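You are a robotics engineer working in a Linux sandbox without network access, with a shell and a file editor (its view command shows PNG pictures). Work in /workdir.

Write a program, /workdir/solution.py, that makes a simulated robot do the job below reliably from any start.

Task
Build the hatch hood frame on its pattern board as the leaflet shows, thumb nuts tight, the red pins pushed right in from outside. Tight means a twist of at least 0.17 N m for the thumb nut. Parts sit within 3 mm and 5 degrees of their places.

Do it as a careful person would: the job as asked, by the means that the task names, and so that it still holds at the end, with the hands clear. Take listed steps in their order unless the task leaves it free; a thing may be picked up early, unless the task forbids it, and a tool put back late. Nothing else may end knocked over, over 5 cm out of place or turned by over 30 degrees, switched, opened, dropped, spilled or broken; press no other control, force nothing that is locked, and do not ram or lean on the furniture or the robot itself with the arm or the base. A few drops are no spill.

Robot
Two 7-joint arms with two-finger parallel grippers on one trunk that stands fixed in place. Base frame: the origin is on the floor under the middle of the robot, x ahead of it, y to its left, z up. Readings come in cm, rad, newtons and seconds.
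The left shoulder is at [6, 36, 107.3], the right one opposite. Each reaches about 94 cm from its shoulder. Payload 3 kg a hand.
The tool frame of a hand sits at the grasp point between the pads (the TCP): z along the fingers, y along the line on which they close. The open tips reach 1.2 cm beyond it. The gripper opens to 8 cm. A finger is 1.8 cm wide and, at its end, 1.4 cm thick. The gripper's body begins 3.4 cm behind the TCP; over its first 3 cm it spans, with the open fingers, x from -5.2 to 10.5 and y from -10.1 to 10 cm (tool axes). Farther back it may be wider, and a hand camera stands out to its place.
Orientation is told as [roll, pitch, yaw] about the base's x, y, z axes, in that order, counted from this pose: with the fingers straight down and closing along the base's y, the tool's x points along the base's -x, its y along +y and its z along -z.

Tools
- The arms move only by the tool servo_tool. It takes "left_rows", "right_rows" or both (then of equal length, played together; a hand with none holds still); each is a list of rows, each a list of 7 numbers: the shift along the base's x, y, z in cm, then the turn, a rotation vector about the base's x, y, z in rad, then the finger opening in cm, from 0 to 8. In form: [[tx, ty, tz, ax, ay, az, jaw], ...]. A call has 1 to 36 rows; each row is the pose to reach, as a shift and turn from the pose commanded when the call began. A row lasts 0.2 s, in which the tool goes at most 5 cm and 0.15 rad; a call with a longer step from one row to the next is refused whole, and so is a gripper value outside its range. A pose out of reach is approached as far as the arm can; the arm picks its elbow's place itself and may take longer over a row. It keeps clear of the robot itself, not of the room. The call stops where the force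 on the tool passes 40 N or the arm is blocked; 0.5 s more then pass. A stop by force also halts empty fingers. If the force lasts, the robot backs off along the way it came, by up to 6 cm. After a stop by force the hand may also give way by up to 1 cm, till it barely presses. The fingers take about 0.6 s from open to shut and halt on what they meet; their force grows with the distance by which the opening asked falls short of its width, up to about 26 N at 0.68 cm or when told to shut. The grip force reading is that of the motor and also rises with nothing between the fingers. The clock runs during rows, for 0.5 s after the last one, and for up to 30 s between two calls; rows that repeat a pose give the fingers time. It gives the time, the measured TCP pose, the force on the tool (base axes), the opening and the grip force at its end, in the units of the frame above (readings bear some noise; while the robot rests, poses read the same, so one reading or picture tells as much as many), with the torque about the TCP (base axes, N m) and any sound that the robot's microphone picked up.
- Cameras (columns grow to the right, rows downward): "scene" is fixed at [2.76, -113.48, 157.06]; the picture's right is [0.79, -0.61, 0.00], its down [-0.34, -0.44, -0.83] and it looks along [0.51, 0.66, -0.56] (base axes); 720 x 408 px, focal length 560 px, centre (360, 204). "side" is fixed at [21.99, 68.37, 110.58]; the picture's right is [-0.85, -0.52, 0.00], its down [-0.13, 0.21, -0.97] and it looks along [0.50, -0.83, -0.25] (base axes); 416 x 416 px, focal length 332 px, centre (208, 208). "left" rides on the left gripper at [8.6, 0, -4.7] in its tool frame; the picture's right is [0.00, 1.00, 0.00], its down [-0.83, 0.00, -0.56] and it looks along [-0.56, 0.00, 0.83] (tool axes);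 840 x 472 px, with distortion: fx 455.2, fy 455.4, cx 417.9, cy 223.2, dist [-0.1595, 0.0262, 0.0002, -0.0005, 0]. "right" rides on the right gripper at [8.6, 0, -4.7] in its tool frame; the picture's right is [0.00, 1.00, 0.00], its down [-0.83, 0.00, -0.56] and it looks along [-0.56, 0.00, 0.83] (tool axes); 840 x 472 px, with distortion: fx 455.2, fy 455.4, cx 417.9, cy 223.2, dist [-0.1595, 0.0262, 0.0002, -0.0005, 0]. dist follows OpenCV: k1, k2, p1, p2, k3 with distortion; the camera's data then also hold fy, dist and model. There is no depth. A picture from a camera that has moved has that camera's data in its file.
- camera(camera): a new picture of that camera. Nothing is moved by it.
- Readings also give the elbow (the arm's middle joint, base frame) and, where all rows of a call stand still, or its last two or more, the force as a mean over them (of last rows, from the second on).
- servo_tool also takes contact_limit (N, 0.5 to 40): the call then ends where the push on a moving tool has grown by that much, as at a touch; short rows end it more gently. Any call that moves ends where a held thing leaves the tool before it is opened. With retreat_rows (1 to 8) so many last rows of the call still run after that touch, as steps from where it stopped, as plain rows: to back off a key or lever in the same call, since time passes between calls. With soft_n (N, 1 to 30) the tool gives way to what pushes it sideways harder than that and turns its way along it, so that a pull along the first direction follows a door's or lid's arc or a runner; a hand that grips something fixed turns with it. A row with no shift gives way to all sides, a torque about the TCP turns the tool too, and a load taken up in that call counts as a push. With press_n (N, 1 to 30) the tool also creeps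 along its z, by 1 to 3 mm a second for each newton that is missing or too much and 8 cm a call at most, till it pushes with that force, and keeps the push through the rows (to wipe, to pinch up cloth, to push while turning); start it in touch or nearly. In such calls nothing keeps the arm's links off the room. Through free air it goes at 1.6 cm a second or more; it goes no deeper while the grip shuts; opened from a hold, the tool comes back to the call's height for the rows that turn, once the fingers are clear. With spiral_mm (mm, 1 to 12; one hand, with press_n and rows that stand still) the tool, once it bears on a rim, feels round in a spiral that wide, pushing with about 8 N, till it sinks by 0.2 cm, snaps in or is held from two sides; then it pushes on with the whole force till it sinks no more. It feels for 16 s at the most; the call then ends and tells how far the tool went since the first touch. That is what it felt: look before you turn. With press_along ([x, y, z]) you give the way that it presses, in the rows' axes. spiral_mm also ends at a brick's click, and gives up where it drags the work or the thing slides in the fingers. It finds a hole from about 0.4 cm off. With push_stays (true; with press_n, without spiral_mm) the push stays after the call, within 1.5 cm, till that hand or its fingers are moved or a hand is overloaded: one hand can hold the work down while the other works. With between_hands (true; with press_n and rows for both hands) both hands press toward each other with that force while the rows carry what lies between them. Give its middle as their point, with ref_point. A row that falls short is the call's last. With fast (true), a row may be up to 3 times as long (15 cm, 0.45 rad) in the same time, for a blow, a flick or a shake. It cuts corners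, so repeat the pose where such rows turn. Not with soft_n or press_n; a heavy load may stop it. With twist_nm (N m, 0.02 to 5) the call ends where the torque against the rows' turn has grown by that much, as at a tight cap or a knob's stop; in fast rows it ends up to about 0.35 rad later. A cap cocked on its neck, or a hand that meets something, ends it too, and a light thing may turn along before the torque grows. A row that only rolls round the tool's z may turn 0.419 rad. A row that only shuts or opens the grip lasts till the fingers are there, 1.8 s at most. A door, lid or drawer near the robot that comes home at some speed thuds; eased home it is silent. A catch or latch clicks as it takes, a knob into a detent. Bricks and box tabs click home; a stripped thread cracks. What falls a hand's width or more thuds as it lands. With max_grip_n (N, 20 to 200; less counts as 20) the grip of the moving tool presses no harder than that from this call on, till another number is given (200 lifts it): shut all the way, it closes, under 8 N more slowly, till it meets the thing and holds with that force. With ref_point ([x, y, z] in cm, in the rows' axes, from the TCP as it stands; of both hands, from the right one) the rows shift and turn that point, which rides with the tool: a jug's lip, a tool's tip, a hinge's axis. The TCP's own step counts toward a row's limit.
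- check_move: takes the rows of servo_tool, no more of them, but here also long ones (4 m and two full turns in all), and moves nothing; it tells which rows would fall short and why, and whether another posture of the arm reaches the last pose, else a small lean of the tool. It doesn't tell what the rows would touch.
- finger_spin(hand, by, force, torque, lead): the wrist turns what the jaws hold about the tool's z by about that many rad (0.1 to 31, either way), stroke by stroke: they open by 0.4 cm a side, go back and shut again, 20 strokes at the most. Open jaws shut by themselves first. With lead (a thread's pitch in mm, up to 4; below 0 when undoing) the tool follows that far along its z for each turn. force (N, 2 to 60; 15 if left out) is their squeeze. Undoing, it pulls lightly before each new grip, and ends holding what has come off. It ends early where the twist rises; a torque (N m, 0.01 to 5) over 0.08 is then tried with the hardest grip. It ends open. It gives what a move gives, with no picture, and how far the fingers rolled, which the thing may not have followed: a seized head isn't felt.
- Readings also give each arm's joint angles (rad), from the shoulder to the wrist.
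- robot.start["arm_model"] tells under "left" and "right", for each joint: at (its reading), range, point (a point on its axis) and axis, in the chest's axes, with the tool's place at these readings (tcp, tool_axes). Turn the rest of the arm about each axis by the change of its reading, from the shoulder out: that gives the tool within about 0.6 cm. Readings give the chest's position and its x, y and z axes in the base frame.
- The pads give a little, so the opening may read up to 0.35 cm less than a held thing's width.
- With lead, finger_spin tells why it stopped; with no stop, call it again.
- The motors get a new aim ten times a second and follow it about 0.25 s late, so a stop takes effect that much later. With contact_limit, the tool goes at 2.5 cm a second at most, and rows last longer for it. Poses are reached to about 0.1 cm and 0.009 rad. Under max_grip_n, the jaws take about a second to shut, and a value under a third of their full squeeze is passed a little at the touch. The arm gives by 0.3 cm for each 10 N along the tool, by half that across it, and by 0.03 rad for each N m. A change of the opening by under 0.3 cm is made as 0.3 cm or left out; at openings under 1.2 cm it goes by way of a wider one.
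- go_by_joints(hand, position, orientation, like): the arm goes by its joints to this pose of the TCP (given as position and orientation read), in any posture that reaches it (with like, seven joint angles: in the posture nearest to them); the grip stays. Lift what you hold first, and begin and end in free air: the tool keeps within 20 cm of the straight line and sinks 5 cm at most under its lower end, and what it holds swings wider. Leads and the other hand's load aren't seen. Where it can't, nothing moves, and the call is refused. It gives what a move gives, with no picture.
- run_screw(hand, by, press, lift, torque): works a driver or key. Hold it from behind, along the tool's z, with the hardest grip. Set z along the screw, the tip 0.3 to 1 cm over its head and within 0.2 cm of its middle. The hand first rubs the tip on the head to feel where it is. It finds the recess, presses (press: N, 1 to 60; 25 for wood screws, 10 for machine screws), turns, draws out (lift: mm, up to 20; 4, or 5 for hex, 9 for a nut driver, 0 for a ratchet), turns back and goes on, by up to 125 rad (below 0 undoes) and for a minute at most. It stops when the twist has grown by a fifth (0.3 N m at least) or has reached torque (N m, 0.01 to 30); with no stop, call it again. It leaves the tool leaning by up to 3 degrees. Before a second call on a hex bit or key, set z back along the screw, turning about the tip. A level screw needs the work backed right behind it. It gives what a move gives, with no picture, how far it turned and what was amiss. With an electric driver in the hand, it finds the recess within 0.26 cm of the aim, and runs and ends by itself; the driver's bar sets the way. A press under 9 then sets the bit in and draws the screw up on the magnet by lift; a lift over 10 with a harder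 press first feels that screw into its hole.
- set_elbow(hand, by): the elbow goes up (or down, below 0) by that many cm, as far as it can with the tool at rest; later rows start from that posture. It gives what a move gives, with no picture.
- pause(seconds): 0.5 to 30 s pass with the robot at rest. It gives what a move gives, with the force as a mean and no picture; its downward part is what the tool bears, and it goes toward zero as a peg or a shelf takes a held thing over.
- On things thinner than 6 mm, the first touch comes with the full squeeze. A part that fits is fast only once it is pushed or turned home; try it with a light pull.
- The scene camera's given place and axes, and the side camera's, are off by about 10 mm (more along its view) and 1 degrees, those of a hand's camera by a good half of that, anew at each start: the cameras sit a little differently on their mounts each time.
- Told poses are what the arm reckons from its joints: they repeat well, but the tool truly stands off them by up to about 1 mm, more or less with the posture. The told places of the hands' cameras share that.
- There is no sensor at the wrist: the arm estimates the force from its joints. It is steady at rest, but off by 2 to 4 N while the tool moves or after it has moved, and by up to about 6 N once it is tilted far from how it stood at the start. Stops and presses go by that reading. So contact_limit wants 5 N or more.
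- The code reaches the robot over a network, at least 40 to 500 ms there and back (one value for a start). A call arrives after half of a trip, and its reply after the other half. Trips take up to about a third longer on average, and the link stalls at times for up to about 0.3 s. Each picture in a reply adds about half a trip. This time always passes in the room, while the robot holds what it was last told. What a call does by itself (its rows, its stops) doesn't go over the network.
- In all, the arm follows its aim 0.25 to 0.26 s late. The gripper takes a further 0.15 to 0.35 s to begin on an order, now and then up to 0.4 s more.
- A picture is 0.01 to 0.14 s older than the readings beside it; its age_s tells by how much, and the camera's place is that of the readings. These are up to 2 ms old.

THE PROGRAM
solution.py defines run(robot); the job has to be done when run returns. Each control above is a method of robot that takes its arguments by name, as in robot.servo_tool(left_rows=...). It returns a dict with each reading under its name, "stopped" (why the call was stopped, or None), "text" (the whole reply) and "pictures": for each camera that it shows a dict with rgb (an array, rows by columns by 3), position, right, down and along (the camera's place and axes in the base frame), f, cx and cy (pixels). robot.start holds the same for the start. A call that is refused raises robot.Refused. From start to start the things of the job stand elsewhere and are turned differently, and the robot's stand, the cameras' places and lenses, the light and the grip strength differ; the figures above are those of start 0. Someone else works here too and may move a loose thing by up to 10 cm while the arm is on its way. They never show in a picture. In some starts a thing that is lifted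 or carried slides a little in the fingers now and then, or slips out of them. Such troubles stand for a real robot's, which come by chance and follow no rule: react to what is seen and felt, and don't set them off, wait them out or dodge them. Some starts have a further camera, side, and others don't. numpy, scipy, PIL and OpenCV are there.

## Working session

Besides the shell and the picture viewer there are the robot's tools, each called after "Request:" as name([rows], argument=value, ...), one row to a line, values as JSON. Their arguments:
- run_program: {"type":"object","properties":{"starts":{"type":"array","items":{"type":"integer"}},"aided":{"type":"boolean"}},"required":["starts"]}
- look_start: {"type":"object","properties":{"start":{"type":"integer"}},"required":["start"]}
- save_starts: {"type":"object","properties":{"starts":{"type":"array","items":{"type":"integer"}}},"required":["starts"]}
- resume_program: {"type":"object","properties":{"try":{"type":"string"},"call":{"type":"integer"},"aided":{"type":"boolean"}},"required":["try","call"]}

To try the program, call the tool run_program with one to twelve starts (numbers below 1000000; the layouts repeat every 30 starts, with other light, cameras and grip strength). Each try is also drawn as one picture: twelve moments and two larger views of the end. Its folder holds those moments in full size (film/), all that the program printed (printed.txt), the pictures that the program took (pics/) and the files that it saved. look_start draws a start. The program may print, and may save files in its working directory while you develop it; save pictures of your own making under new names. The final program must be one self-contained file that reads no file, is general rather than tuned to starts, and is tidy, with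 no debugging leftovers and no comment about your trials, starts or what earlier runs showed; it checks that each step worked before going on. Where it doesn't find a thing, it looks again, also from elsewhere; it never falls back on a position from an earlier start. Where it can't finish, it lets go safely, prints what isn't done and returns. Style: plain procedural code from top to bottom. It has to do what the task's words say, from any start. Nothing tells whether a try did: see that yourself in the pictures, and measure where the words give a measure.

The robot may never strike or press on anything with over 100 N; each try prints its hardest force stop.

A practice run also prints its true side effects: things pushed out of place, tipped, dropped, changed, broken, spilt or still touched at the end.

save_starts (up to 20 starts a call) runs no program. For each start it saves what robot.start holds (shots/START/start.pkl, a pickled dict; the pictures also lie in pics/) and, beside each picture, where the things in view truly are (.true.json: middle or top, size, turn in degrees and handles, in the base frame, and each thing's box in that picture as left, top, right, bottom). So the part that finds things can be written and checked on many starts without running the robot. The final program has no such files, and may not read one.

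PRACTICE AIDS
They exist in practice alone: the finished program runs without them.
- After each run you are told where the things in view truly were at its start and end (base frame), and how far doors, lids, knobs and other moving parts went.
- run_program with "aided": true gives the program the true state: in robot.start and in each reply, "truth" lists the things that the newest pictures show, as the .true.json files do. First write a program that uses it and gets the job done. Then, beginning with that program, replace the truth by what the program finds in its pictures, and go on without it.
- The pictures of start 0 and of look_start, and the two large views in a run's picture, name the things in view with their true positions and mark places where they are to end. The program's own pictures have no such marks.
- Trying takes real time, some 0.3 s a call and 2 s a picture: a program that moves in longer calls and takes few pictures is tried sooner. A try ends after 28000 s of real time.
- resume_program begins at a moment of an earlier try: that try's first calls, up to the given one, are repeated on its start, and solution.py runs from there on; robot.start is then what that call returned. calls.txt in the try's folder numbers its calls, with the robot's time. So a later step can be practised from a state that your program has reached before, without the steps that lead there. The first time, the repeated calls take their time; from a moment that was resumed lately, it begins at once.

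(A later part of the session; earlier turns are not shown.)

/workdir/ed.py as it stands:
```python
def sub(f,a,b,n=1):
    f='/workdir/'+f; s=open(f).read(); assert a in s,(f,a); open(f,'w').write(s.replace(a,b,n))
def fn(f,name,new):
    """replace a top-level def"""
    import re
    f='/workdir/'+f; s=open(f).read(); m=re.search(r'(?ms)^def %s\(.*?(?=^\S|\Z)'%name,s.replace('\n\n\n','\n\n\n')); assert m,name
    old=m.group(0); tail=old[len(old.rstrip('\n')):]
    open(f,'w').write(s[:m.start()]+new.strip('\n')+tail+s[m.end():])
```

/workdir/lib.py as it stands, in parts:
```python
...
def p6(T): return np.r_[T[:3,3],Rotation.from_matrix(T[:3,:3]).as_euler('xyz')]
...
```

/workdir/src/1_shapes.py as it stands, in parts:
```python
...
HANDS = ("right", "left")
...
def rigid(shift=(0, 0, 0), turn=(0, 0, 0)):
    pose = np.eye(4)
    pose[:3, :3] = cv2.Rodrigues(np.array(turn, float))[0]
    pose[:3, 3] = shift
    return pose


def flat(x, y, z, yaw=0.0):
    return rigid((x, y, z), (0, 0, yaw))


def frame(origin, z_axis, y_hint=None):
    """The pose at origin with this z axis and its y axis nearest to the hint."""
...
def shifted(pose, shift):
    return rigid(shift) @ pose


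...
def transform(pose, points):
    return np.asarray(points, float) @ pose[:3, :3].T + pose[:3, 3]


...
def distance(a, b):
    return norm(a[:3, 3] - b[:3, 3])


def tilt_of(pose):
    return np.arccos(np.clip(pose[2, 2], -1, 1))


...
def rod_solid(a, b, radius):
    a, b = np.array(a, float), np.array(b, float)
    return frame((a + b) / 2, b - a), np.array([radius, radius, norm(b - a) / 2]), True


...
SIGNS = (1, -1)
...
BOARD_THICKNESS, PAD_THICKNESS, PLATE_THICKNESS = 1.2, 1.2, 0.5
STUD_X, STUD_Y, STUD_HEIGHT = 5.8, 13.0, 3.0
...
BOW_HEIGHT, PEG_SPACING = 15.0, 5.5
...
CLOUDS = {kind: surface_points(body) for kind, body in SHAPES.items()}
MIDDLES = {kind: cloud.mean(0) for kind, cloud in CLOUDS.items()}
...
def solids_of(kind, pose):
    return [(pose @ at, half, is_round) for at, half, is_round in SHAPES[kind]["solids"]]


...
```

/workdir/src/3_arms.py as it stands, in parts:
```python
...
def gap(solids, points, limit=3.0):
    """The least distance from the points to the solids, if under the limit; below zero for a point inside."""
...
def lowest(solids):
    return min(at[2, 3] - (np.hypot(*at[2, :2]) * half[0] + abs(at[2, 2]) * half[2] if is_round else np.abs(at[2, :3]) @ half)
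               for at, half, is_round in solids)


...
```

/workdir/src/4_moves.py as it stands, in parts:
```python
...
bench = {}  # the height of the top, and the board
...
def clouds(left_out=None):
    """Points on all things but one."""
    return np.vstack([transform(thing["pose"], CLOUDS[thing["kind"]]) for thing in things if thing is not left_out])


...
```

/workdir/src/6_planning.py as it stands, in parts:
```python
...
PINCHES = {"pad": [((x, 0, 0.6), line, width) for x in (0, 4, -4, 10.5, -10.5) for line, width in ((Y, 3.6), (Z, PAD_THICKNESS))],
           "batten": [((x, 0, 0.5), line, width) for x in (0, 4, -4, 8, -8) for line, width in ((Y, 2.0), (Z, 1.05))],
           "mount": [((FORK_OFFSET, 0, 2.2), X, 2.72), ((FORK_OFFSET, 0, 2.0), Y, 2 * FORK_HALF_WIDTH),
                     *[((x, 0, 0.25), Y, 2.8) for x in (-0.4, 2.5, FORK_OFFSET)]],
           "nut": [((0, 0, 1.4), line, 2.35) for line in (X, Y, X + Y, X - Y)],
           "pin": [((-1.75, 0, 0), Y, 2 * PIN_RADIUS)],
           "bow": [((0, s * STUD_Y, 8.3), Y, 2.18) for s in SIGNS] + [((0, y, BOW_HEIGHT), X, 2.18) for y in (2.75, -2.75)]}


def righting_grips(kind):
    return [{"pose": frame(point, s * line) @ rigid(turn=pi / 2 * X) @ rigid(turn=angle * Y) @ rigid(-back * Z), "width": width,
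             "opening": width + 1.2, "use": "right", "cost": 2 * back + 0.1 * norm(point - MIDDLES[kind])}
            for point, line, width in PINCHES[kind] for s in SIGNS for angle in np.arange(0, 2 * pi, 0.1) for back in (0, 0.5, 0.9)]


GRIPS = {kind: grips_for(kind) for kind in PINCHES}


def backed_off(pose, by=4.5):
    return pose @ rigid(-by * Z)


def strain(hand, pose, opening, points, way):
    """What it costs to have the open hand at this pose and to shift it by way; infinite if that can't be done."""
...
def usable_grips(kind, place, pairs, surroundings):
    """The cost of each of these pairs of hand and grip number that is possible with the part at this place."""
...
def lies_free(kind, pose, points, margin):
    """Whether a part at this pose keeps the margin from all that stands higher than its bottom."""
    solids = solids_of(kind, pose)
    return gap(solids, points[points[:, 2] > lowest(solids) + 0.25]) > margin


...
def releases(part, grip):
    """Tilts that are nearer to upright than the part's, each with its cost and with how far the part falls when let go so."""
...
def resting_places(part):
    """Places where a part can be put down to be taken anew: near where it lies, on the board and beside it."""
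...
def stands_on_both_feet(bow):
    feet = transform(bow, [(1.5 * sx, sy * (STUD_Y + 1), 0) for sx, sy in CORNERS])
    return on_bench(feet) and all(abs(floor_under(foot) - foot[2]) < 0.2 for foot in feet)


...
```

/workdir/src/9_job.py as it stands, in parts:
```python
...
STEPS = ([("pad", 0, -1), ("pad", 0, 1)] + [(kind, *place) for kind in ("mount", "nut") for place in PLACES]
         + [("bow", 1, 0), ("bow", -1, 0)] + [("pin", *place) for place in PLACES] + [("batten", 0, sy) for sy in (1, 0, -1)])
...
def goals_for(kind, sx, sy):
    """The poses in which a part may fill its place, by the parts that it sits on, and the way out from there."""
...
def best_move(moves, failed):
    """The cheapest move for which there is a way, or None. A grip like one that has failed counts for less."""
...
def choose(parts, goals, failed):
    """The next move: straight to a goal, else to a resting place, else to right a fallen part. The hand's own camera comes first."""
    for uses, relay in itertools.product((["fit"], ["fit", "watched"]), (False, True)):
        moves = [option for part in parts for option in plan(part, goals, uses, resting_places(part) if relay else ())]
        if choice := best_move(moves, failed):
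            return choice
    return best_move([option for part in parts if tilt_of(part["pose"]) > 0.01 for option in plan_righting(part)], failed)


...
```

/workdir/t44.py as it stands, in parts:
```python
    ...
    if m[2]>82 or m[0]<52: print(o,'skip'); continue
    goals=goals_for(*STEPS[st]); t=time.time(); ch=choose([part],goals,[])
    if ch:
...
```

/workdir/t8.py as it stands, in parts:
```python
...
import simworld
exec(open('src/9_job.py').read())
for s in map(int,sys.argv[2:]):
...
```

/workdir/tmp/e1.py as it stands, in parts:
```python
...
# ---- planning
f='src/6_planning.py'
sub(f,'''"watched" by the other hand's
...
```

```bash
cd /workdir; grep -vE 'cand|anchor|align' runs/027_start22/notes.txt | cut -c1-200
```

```text
 594   1328 p2 =====plan bow 1 0 left watched [ 0.     0.    15.     3.142  0.     1.571] from [74.13  32.054 74.889  0.     0.     1.563] to [57.461  3.084 74.089  0.     0.    -0.007] True
 598   1345 p3 measure bow 0.565 228 [ 0.12   0.149  0.025  0.     0.    -0.001] near 0.56 far 0.56 colour 1.00
 600   1349 p3 feel False -0.049 [ 0.1 -1.4 -0.9]
 601   1351 p3 shut 2.13 41.4 [ 0.  -1.5 -0.6]
 603   1353 p3 !! servo_tool  ['heard: thud, thud']
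 605   1362 p3 CHAOS drop bow 19 [ 68.16  21.89 108.16]
 605   1362 p3 TROUBLE the left hand was stopped on its way
 605   1362 p3 truth [63.6, 21.8, 75.3]/-37.0 [74.0, 24.9, 83.6]/0.0
 605   1362 p3 STATE t1362
 616   1405 p7 found bow 0.415 [68.995 28.825 75.878 -3.103  1.527  0.957]
 616   1405 p7 neighbour bow 0.526 [74.076 24.854 74.889  0.     0.     1.563] [74.041 24.862 74.907 -0.001 -0.001  1.566]
 616   1405 p7 =====plan bow 1 0 left right [ -0.653 -13.      8.919   3.142   0.812   3.142] from [68.995 28.825 75.829 -3.103  1.527  0.957] to [57.461  3.084 74.089  0.     0.    -0.007] True
 619   1436 p8 measure bow 0.509 189 [ 0.063 -0.05   0.089 -0.005  0.002 -0.002] near 0.51 far 0.52 colour 1.00
 621   1440 p8 feel False 0.045 [-0.8 -2.2 -0.3]
 622   1441 p8 shut 2.16 40.7 [ 0.4 -2.9  0.2]
 624   1443 p8 !! servo_tool stopped in row 19 (left hand): the held thing left the tool; the commanded pose is now the measured one []
 624   1448 p8 TROUBLE the left hand was stopped on its way
 624   1448 p8 truth [59.7, 17.9, 75.2]/3.0 [74.0, 24.9, 83.6]/0.0
 624   1448 p8 STATE t1447
 636   1495 p12 found bow 0.463 [59.829 26.292 76.779  3.126  1.475  1.568]
 636   1495 p12 =====plan bow 1 0 right right [ -0.452 -13.      8.514   3.142  -1.129   0.   ] from [59.829 26.292 76.617  3.126  1.475  1.568] to [68.009 10.011 74.089  0.     0.    -0.792] True
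 639   1527 p13 measure bow 0.524 211 [-0.082 -0.081  0.335  0.     0.002  0.001] near 0.52 far 0.53 colour 1.00
 641   1531 p13 feel False 0.03 [-0.2 -1.4 -1.8]
 642   1532 p13 shut 2.16 41.6 [ 1.1 -1.3 -0.3]
 646   1544 p13 feel False -0.013 [3.7 0.6 0.6]
 657   1593 p17 found bow 0.433 [64.772 14.132 74.982 -0.006  1.213 -0.913]
 657   1593 p17 =====plan bow 1 0 right watched [ 0.    -2.75  15.    -2.637  0.132 -1.498] from [64.772 14.132 75.055 -0.006  1.213 -0.913] to [ 86.904 -11.126  76.989   0.      0.     -0.009] False
 661   1624 p18 measure bow 0.544 424 [ 0.016 -0.171  0.025  0.001  0.005  0.003] near 0.54 far 0.54 colour 1.00
 663   1628 p18 feel False 0.026 [-1.1 -0.2 -0.2]
 664   1630 p18 shut 2.13 41.2 [-2.9 -0.4  1.3]
 666   1632 p18 !! servo_tool  ['heard: thud']
 668   1640 p18 CHAOS drop bow 19 [77.75 -5.   96.78]
 668   1640 p18 TROUBLE the right hand was stopped on its way
 668   1640 p18 truth [76.8, 2.2, 78.2]/70.0 [74.0, 24.9, 83.6]/0.0
 668   1640 p18 STATE t1640
 680   1691 p22 found bow 0.451 [68.89   4.941 75.68  -0.14   1.251 -0.477]
 680   1691 p22 =====plan bow 1 0 right right [  0.    -13.      8.3     3.142  -1.129   0.   ] from [68.89   4.941 75.625 -0.14   1.251 -0.477] to [68.009 10.011 74.089  0.     0.    -0.792] True
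 683   1728 p23 measure bow 0.59 211 [-0.046 -0.089  0.09   0.001 -0.     0.003] near 0.59 far 0.59 colour 1.00
 685   1732 p23 feel False -0.043 [ 0.8  0.6 -0.6]
 686   1734 p23 shut 2.18 41.1 [0.7 0.5 0.4]
 690   1745 p23 feel False 0.021 [1.5 1.1 1. ]
 702   1796 p27 found bow 0.429 [65.112 14.07  74.921 -0.007  1.209 -0.931]
 702   1796 p27 =====plan bow 1 0 right watched [ 0.    -2.75  15.    -2.637  0.132 -1.498] from [65.112 14.07  75.058 -0.007  1.209 -0.931] to [ 86.904 -11.126  76.989   0.      0.     -0.009] False
 706   1829 p28 measure bow 0.544 426 [ 0.02  -0.185  0.031  0.     0.01   0.003] near 0.54 far 0.54 colour 1.00
 708   1833 p28 feel False -0.018 [ 0.  -1.2 -0.1]
 709   1834 p28 shut 2.16 41.2 [-2.1 -0.1  2.1]
 715   1848 p30 measure bow 0.561 1148 [ 0.071  0.028 -0.036 -0.003  0.006 -0.008] near 0.56 far 0.56 colour 1.00
 717   1851 p31 measure bow 0.562 636 [-0.026 -0.06  -0.015 -0.005  0.001  0.001] near 0.56 far 0.56 colour 1.00
 719   1852 p32 measure bow 0.56 637 [ 0.029 -0.051  0.061 -0.001 -0.003  0.001] near 0.56 far 0.56 colour 1.00
 721   1854 p33 measure bow 0.563 638 [ 0.031  0.056 -0.031  0.002  0.002 -0.007] near 0.56 far 0.56 colour 1.00
 723   1856 p34 measure bow 0.559 638 [ 0.004  0.046 -0.007  0.004 -0.002  0.001] near 0.56 far 0.56 colour 1.00
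 724   1859 p34 feel False 0.229 [3.1 1.3 1. ]
 725   1860 p34 pushed 0.079
 726   1860 p35 measure bow 0.543 511 [-0.016  0.002  0.015 -0.001 -0.001  0.   ] near 0.54 far 0.54 colour 1.00
 726   1860 p35 seated [ 0.016 -0.005 -0.094] [-0.001  0.002 -0.001]
 732   1873 p37 measure bow 0.578 1213 [ 0.03  -0.029 -0.01   0.001 -0.002 -0.001] near 0.58 far 0.58 colour 1.00
 732   1873 p37 built bow True [-0.014  0.024 -0.084] [-0.002  0.004  0.   ]
 732   1873 p37 truth [86.8, -11.0, 85.7]/90.0 [74.0, 24.9, 83.6]/0.0
 732   1873 p37 STATE s11
 732   1873 p37 =====plan bow -1 0 left watched [ 0.     0.    15.     3.142  0.     1.571] from [74.024 24.847 74.889  0.     0.     1.566] to [ 64.904 -10.927  76.989   0.      0.     -0.005] False
 734   1879 p38 measure bow 0.536 228 [ 0.133  0.065  0.027  0.     0.    -0.003] near 0.54 far 0.55 colour 1.00
 736   1882 p38 feel False -0.039 [-1.5 -2.   0.8]
 737   1884 p38 shut 2.16 41.0 [-1.6 -2.3  1.1]
 741   1893 p38 CHAOS drop bow 11 [71.1  13.65 94.37]
 741   1893 p38 TROUBLE the left hand was stopped on its way
 741   1893 p38 truth [86.8, -11.0, 85.7]/90.0 [72.6, 20.1, 76.6]/-23.0
 741   1893 p38 STATE t1893
 752   1934 p42 found bow 0.387 [69.148 12.166 76.812  1.677  1.482  2.836]
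 752   1934 p42 =====plan bow -1 0 left right [-0.814 13.     8.685  3.142 -1.129  0.   ] from [69.148 12.166 76.678  1.677  1.482  2.836] to [68.037 14.011 74.089  0.     0.     1.564] True
 755   1962 p43 measure bow 0.528 225 [-0.138 -0.085 -0.185 -0.004 -0.003 -0.006] near 0.53 far 0.54 colour 1.00
 757   1966 p43 feel False -0.036 [-0.2 -1.6  0.4]
 758   1968 p43 shut 2.16 41.5 [ 0.3 -1.4  0.4]
 762   1978 p43 feel False 0.017 [-1.4 -1.5  1.2]
 773   2018 p47 found bow 0.39 [68.961  9.798 75.16   0.034  1.389  1.753]
 773   2018 p47 =====plan bow -1 0 left right [ 0.    13.     8.3    3.142 -1.129  0.   ] from [68.961  9.798 75.154  0.034  1.389  1.753] to [68.009 10.011 74.089  0.     0.     1.564] True
 775   2045 p48 measure bow 0.496 214 [-0.051 -0.052 -0.119  0.001  0.002 -0.003] near 0.50 far 0.49 colour 1.00
 777   2049 p48 feel False -0.003 [-0.5 -2.6  0.5]
 778   2051 p48 shut 2.16 41.4 [-0.3 -2.7  0.5]
 782   2060 p48 feel False 0.071 [-0.9 -1.5 -0.1]
 793   2099 p52 found bow 0.378 [68.844  7.292 75.147 -0.028  1.46   1.644]
 793   2099 p52 =====plan bow -1 0 left right [ 0.    13.     8.3    3.142 -1.129  0.   ] from [68.844  7.292 75.124 -0.028  1.46   1.644] to [68.009 10.011 74.089  0.     0.     1.564] True
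 796   2126 p53 measure bow 0.481 213 [-0.075 -0.05  -0.053  0.002 -0.001 -0.002] near 0.48 far 0.48 colour 1.00
 798   2130 p53 feel False -0.035 [-0.6 -0.9  0. ]
 799   2132 p53 shut 2.16 40.6 [-0.4 -1.3  0.1]
 803   2142 p53 feel False 0.061 [-1.1 -1.9  0.6]
 814   2180 p57 found bow 0.41 [69.205 10.043 75.072 -0.022  1.381  1.814]
 814   2180 p57 =====plan bow -1 0 left right [ 0.    13.     8.3    3.142 -1.129  0.   ] from [69.205 10.043 75.127 -0.022  1.381  1.814] to [68.009 10.011 74.089  0.     0.     1.564] True
 817   2208 p58 measure bow 0.437 214 [ 0.03  -0.032 -0.065  0.001  0.001 -0.002] near 0.44 far 0.45 colour 1.00
 819   2212 p58 feel False 0.013 [ 0.5 -2.7  0.1]
 820   2214 p58 shut 2.16 41.1 [ 0.6 -3.1  0.4]
 824   2220 p58 !! servo_tool stopped in row 9 (left hand): the force on the tool changed by as much as was asked; the commanded pose now li []
 824   2223 p58 feel True 0.141 [-1.5 -2.1 -2.2]
 825   2224 p58 feel False 0.111 [-2.5 -1.8  2.9]
 836   2262 p62 found bow 0.432 [68.822 11.164 74.992 -0.007  1.375  1.863]
 836   2262 p62 =====plan bow -1 0 left right [ 0.    13.     8.3    3.142 -1.129  0.   ] from [68.822 11.164 75.087 -0.007  1.375  1.863] to [68.009 10.011 74.089  0.     0.     1.564] True
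 839   2289 p63 measure bow 0.47 215 [-0.019 -0.054 -0.086 -0.001  0.003 -0.003] near 0.47 far 0.49 colour 1.00
 841   2293 p63 feel False -0.021 [-0.8 -2.2  1.1]
 842   2295 p63 shut 2.16 41.3 [-0.3 -2.4  0.6]
 846   2304 p63 feel False 0.091 [ 0.7 -0.5  1.2]
 857   2342 p67 found bow 0.398 [68.934 10.64  75.038 -0.034  1.375  1.823]
 857   2342 p67 =====plan bow -1 0 left right [ 0.    13.     8.3    3.142 -1.129  0.   ] from [68.934 10.64  75.157 -0.034  1.375  1.823] to [68.009 10.011 74.089  0.     0.     1.564] True
 860   2370 p68 measure bow 0.465 216 [ 0.043 -0.026 -0.048  0.001  0.005 -0.   ] near 0.46 far 0.48 colour 1.00
 862   2374 p68 feel False 0.039 [ 0.5 -2.6  0.4]
 863   2375 p68 shut 2.16 41.3 [ 1.  -3.6  0.2]
 867   2385 p68 feel False 0.151 [-1.4 -0.2  3. ]
 878   2423 p72 found bow 0.419 [68.996 11.463 75.033 -0.012  1.379  1.884]
 878   2423 p72 =====plan bow -1 0 left right [ 0.    13.     8.3    3.142 -1.129  0.   ] from [68.996 11.463 75.102 -0.012  1.379  1.884] to [68.037 14.011 74.089  0.     0.     1.564] True
 880   2450 p73 measure bow 0.468 214 [ 0.015 -0.068 -0.039 -0.004  0.001 -0.002] near 0.47 far 0.47 colour 1.00
 882   2454 p73 feel False -0.02 [-0.2 -1.8  0.3]
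 883   2456 p73 shut 2.16 41.5 [-0.3 -2.1  0.5]
 887   2465 p73 feel False 0.121 [-1.  -0.7  0.9]
 898   2504 p77 found bow 0.431 [69.782 11.833 75.011 -0.013  1.376  1.851]
 898   2504 p77 =====plan bow -1 0 left right [ 0.    13.     8.3    3.142 -1.129  0.   ] from [69.782 11.833 75.103 -0.013  1.376  1.851] to [68.037 14.011 74.089  0.     0.     1.564] True
 901   2532 p78 measure bow 0.452 214 [ 0.025 -0.132 -0.038 -0.004  0.003 -0.002] near 0.45 far 0.45 colour 1.00
 903   2536 p78 feel False -0.009 [-0.7 -2.7  0.5]
 904   2537 p78 shut 2.16 40.6 [-0.1 -3.1  0.5]
 908   2547 p78 feel False 0.081 [-1.7 -0.6  0.4]
 919   2586 p82 found bow 0.481 [68.629 14.897 75.769 -0.716  1.526  1.132]
 919   2586 p82 =====plan bow -1 0 left right [ -0.448 -13.      8.521   3.142   1.112   3.142] from [68.629 14.897 75.721 -0.716  1.526  1.132] to [68.037 14.011 74.089  0.     0.    -1.578] True
 922   2616 p83 measure bow 0.619 183 [-0.009  0.018  0.036 -0.002  0.004 -0.006] near 0.62 far 0.62 colour 1.00
 924   2620 p83 feel False -0.053 [ 0.6 -2.5  0.5]
 925   2622 p83 shut 2.16 40.5 [ 0.6 -3.3  0.6]
 928   2633 p83 !! servo_tool stopped in row 4 (left hand): the held thing left the tool; the commanded pose is now the measured one []
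 928   2634 p83 TROUBLE the left hand was stopped on its way
 928   2634 p83 truth [86.8, -11.0, 85.7]/90.0 [57.3, 16.6, 76.0]/-101.0
 928   2634 p83 STATE t2633
 939   2677 p87 found bow 0.435 [48.434 18.669 75.364  0.749  1.533  0.523]
 939   2677 p87 =====plan bow -1 0 right right [ -0.448 -13.      8.521   3.142   1.112   3.142] from [48.434 18.669 75.699  0.749  1.533  0.523] to [68.009 10.011 74.089  0.     0.    -0.792] True
 943   2712 p88 measure bow 0.614 192 [ 0.145 -0.035 -0.025  0.002  0.001 -0.002] near 0.61 far 0.62 colour 1.00
 945   2716 p88 feel False -0.041 [0.1 0.3 0.9]
 946   2718 p88 shut 2.16 40.3 [-0.2  0.7 -0.4]
 949   2726 p88 !! servo_tool stopped in row 13 (right hand): the held thing left the tool; the commanded pose is now the measured one []
 949   2729 p88 TROUBLE the right hand was stopped on its way
 949   2729 p88 truth [86.8, -11.0, 85.7]/90.0 [46.0, 7.3, 27.3]/64.0
 949   2729 p88 STATE t2729
 950   2729 p88 !! servo_tool  ['heard: thud, thud']
 993   2854 p106 TROUBLE a bow was lost
 993   2854 p106 truth [86.8, -11.0, 85.7]/90.0 [25.8, 39.5, 1.3]/53.0
 993   2854 p106 STATE t2853
1032   3018 p124 TROUBLE a bow was lost
1032   3018 p124 truth [86.8, -11.0, 85.7]/90.0 [25.8, 39.5, 1.3]/53.0
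1032   3018 p124 STATE t3017
1076   3225 p144 found bow 0.206 [92.723 -9.442 79.344 -0.148  0.008 -0.167]
1076   3225 p144 TROUBLE a bow was lost
1076   3225 p144 truth [86.8, -11.0, 85.7]/90.0 [25.8, 39.5, 1.3]/53.0
1076   3225 p144 STATE t3225
1076   3225 p144 CRASH Traceback (most recent call last):
  File "solution.py", line 2112, in run
    try: dev_run(rec)
         ~~~~~~~^^^^^
  File "solution.py", line 2147, in dev_run
    build(*STEPS[k]); save_state('s%d'%(k+1))
    ~~~~~^^^^^^^^^^^
  File "solution.py", line 2141, in build
    _build(kind,sx,sy)
    ~~~~~~^^^^^^^^^^^^
  File "solution.py", line 2016, in build
    raise Trouble(f"no way was found to fit a {kind}")
<run_path>.Trouble: no way was found to fit a bow

1076   3225 p144 STATE crash
1076   3225 p144 cpu {'OPENBLAS_NUM_THREADS': '1', 'OMP_NUM_THREADS': '1'} 2 943.257 MB 233
```

```bash
cd /workdir; export OMP_NUM_THREADS=1 OPENBLAS_NUM_THREADS=1; python - <<'E'
from ed import *
sub('src/6_planning.py','''           "bow": [((0, s * STUD_Y, 8.3), Y, 2.18) for s in SIGNS] + [((0, y, BOW_HEIGHT), X, 2.18) for y in (2.75, -2.75)]}''',
'''           "bow": [((0, y, BOW_HEIGHT), np.cos(a) * X + np.sin(a) * Z, 2.18) for y in (2.75, -2.75) for a in np.arange(0, pi, 0.15)]}''')
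fn('src/6_planning.py','righting_grips','''
def righting_grips(kind):
    poses = [(frame(point, s * line) @ rigid(turn=pi / 2 * X) @ rigid(turn=angle * Y), width)
             for point, line, width in PINCHES[kind] for s in SIGNS for angle in np.arange(0, 2 * pi, 0.1)]
    return [{"pose": backed_off(pose, back), "width": width, "opening": width + 1.2, "use": "right",
             "cost": 2 * back + 0.1 * norm(pose[:3, 3] - MIDDLES[kind])}
            for pose, width in poses for back in (0, 0.5, 0.9) if kind != "bow" or abs(pose[1, 2]) < 0.4 and back < 0.9]
''')
fn('src/6_planning.py','plan_righting','''
def pinches(part):
    """The ways to take hold of a fallen part: cost, hand and grip, the cheapest first."""
    points = np.vstack([clouds(part), transform(part["pose"], CLOUDS[part["kind"]])])
    found = [(grip["cost"] + strain(hand, part["pose"] @ grip["pose"], grip["opening"], points, part["way"]), hand, grip)
             for grip in righting_grips(part["kind"]) for hand in HANDS]
    return sorted((option for option in found if option[0] < np.inf), key=lambda option: option[0])


def plan_righting(part):
    """Moves that set a fallen part down upright, or as nearly so as the hand can."""
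    kind, points, moves = part["kind"], clouds(part), []
    options = [(taking + cost, hand, grip, tilt, fall) for taking, hand, grip in pinches(part) for cost, tilt, fall in releases(part, grip)]
    places = [stop["pose"] for stop in resting_places(part) if lies_free(kind, stop["pose"], points, 1.2)]
    for cost, hand, grip, tilt, fall in sorted(options, key=lambda option: option[0])[:150]:
        for place in places if len(moves) < 60 else ():
            pose = place @ rigid(MIDDLES[kind]) @ tilt @ rigid(-MIDDLES[kind])
            pose = shifted(pose, (lowest(solids_of(kind, place)) + fall - lowest(solids_of(kind, pose))) * Z)
            there = strain(hand, pose @ grip["pose"], grip["opening"], points, 2 * Z) + 0.02 * distance(pose, part["pose"])
            moves += [(cost + there, part, hand, grip, {"pose": pose, "way": 2 * Z})] * bool(there < np.inf)
    return moves


def props(bow):
    """Places where a bow can lean with its top on what is built, so that a finger gets under it."""
    points, side = clouds(bow), -np.sign(bow["pose"][2, 0])
    frame_points = np.vstack([transform(thing["pose"], CLOUDS[thing["kind"]]) for thing in things if thing["built"]])
    for x, y, yaw in itertools.product(np.arange(-22, 3, 3), np.arange(-31, 32, 3), np.arange(16) * pi / 8):
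        standing = bench["board"] @ flat(x, y, -BOARD_THICKNESS, yaw)
        if stands_on_both_feet(standing) and gap([rod_solid(*transform(standing, [(side * 14, s * 4, 3.5) for s in SIGNS]), 1)], frame_points) < 0.1:
            leaning = [standing @ rigid(np.sin(tilt) * Z, side * tilt * Y) for tilt in np.arange(1.1, 1.45, 0.02)]
            free = list(itertools.takewhile(lambda pose: lies_free("bow", pose, points, 0.1), leaning))
            bar = transform(inv(free[-1]), frame_points) - BOW_HEIGHT * Z if free else np.zeros((0, 3))
            bearing = bar[np.hypot(bar[:, 0], bar[:, 2]) < 1.55, 1]
            if len(bearing) and bearing.min() < 3 and bearing.max() > -3:
                yield {"pose": free[-1], "way": 3 * Z}


def plan_propping(part):
    """Moves that lean a bow that lies flat on what is built, from where it can be taken to stand upright."""
    points, takes, moves = clouds(part), pinches(part)[:30], []
    pairs = list(itertools.product(HANDS, range(len(GRIPS["bow"]))))
    for stop in props(part) if takes else ():
        arriving = [(cost + strain(hand, stop["pose"] @ grip["pose"], grip["opening"], points, stop["way"]), hand, grip) for cost, hand, grip in takes]
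        onward = min(usable_grips("bow", stop, pairs, points).values(), default=10) if min(option[0] for option in arriving) < np.inf else 0
        moves += [(cost + onward, part, hand, grip, stop) for cost, hand, grip in arriving if cost < np.inf]
    return moves
''')
sub('src/9_job.py','''    return best_move([option for part in parts if tilt_of(part["pose"]) > 0.01 for option in plan_righting(part)], failed)''',
'''    fallen = [part for part in parts if tilt_of(part["pose"]) > 0.01]
    return (best_move([option for part in fallen for option in plan_righting(part)], failed)
            or best_move([option for part in fallen if part["kind"] == "bow" for option in plan_propping(part)], failed))''')
s=open('t44.py').read()
s=s[:s.index("    goals=goals_for")]+'''    goals=goals_for(*STEPS[st]); print(o)
    for it in range(4):
        t=time.time(); ch=choose([part],goals,[])
        if not ch: print('     NONE %.0fs'%(time.time()-t),len(pinches(part)),flush=True); break
        _,h,g,goal=ch; final=any(goal is x for x in goals)
        print('    ',h,g['use'],'take-z %s put-z %s at %s tilt %.2f'%((part['pose']@g['pose'])[:3,2].round(2),(goal['pose']@g['pose'])[:3,2].round(2),p6(goal['pose'])[[0,1,5]].round(1),tilt_of(goal['pose'])),'FINAL'*final,'%.0fs'%(time.time()-t),flush=True)
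        if final or tilt_of(goal['pose'])<0.01: break
        part['pose']=goal['pose']
'''
open('t44.py','w').write(s)
E
timeout 570 python t44.py 1 20
```

```text
020_start22 s10 t 0.51 middle [72.1  7.1 78.8] yaw -0.8 tilt 1.55: 
     right right take-z [-0.23  0.41 -0.88] put-z [-0.3   0.83 -0.47] at [68.  10.   1.6] tilt 0.00  4s
020_start24 s11 t 0.14 middle [74.8 10.6 78. ] yaw -1.3 tilt 1.45: 
     left right take-z [ 0.07  0.54 -0.84] put-z [ 0.23 -0.76 -0.61] at [73.7 18.  -1.6] tilt 0.00  7s
020_start19 s10 t 0.31 middle [64.2 26.5 90.9] yaw -1.1 tilt 1.20:  skip
020_start22 s11 t 0.83 middle [57.4 -7.3 75.9] yaw 0.3 tilt 1.65: 
     left right take-z [ 0.01 -0.02 -1.  ] put-z [-0.03 -0.46 -0.89] at [72.  15.   1.6] tilt 1.16  14s
     right watched take-z [ 0.    0.69 -0.72] put-z [ 0.39 -0.   -0.92] at [ 64.9 -10.9   3.1] tilt 0.00 FINAL 1s
020_start24 s10 t 0.55 middle [57.4  6.7 77.3] yaw 0.7 tilt 1.75: 
     right right take-z [ 0.28  0.46 -0.84] put-z [-0.88  0.31 -0.35] at [57.2 -7.   0. ] tilt 0.00  6s
020_start19 s11 t 0.75 middle [76.  -5.7 78.5] yaw -0.4 tilt 1.60: 
     left right take-z [ 0.46 -0.14 -0.88] put-z [-0.39 -0.72 -0.57] at [68.8 15.1 -2. ] tilt 1.14  11s
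     left watched take-z [ 0.23  0.55 -0.8 ] put-z [ 0.48  0.   -0.88] at [ 64.9 -10.9   0. ] tilt 0.00 FINAL 1s
020_start22 s10 t 0.33 middle [73.1 26.  90.9] yaw 1.1 tilt 1.20:  skip
020_start24 s11 t 0.30 middle [66.9  5.6 79.9] yaw 1.1 tilt 1.30: 
     right right take-z [ 0.15  0.36 -0.92] put-z [ 0.11  0.77 -0.62] at [73.7 14.  -1.6] tilt 0.00  11s
020_start19 s10 t 0.13 middle [69.7 12.8 76.2] yaw 1.4 tilt 1.70: 
     left right take-z [ 0.05 -0.1  -0.99] put-z [-0.17 -0.59 -0.79] at [68.8 15.1  1.2] tilt 1.14  16s
     right watched take-z [ 0.23  0.55 -0.8 ] put-z [ 0.48 -0.   -0.88] at [ 86.8 -10.9   3.1] tilt 0.00 FINAL 1s
020_start22 s11 t 0.20 middle [69.2  8.7 79.1] yaw 1.3 tilt 1.50: 
     left right take-z [-0.12 -0.41 -0.9 ] put-z [-0.03 -0.7  -0.71] at [72.  15.   1.6] tilt 1.16  18s
     right watched take-z [ 0.    0.69 -0.72] put-z [ 0.39 -0.   -0.92] at [ 64.9 -10.9   3.1] tilt 0.00 FINAL 1s
020_start24 s10 t 0.75 middle [52.5  4.9 75.8] yaw 0.4 tilt 1.75: 
     left right take-z [-0.05  0.01 -1.  ] put-z [-0.26 -0.55 -0.79] at [68.7 15.   1.2] tilt 1.14  11s
     right watched take-z [ 0.23  0.55 -0.8 ] put-z [ 0.48  0.   -0.88] at [ 86.8 -11.   -3.1] tilt 0.00 FINAL 1s
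020_start19 s11 t 0.49 middle [76.2 14.4 77.7] yaw 0.8 tilt 1.85: 
     left right take-z [ 0.06 -0.32 -0.94] put-z [-0.34 -0.38 -0.86] at [68.8 15.1 -2. ] tilt 1.14  11s
     left watched take-z [ 0.23  0.55 -0.8 ] put-z [ 0.48  0.   -0.88] at [ 64.9 -10.9   0. ] tilt 0.00 FINAL 1s
020_start22 s10 t 0.96 middle [67.1  4.4 78.8] yaw 0.1 tilt 1.25: 
     left right take-z [-0.34 -0.09 -0.94] put-z [ 0.08  0.78 -0.62] at [68.  10.   1.6] tilt 0.00  4s
020_start24 s11 t 0.54 middle [62.  11.8 75.9] yaw -0.7 tilt 1.60: 
     left right take-z [-0.02  0.04 -1.  ] put-z [-0.19 -0.44 -0.88] at [68.7 15.   1.2] tilt 1.14  16s
     left watched take-z [ 0.23  0.55 -0.8 ] put-z [ 0.48  0.   -0.88] at [ 64.8 -11.   -3.1] tilt 0.00 FINAL 1s
020_start19 s10 t 0.16 middle [73.6 30.7 91.8] yaw 1.3 tilt 1.20:  skip
020_start22 s11 t 0.52 middle [62.5 -0.1 76.3] yaw 0.8 tilt 1.55: 
     left right take-z [ 0.27  0.23 -0.94] put-z [ 0.04  0.93 -0.37] at [68.  10.  -1.6] tilt 0.00  8s
020_start24 s10 t 0.62 middle [71.3 16.6 77.3] yaw 0.6 tilt 1.85: 
     left right take-z [-0.06 -0.   -1.  ] put-z [-0.21 -0.58 -0.79] at [68.7 15.  -2. ] tilt 1.14  11s
     right watched take-z [ 0.23  0.55 -0.8 ] put-z [ 0.48  0.   -0.88] at [ 86.8 -11.    0. ] tilt 0.00 FINAL 1s
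020_start19 s11 t 0.61 middle [76.3 -2.5 79.3] yaw -0.6 tilt 1.35: 
     right right take-z [ 0.36  0.01 -0.93] put-z [-0.08 -0.49 -0.87] at [68.8 15.1 -2. ] tilt 1.14  12s
     left watched take-z [ 0.23  0.55 -0.8 ] put-z [ 0.48  0.   -0.88] at [ 64.9 -10.9   0. ] tilt 0.00 FINAL 1s
020_start22 s10 t 0.04 middle [73.9 14.6 76.2] yaw -1.5 tilt 1.85: 
     left right take-z [ 0.02 -0.1  -0.99] put-z [-0.27 -0.67 -0.69] at [66. 15. -2.] tilt 1.14  13s
     right watched take-z [ 0.23  0.55 -0.8 ] put-z [ 0.48 -0.   -0.88] at [ 86.9 -11.1  -0. ] tilt 0.00 FINAL 1s
020_start24 s11 t 0.46 middle [63.6  1.3 76.8] yaw 0.8 tilt 1.75: 
     left right take-z [ 0.21 -0.04 -0.98] put-z [-0.1  -0.48 -0.87] at [68.7 15.   1.2] tilt 1.14  16s
     left watched take-z [ 0.23  0.55 -0.8 ] put-z [ 0.48  0.   -0.88] at [ 64.8 -11.   -3.1] tilt 0.00 FINAL 1s
```

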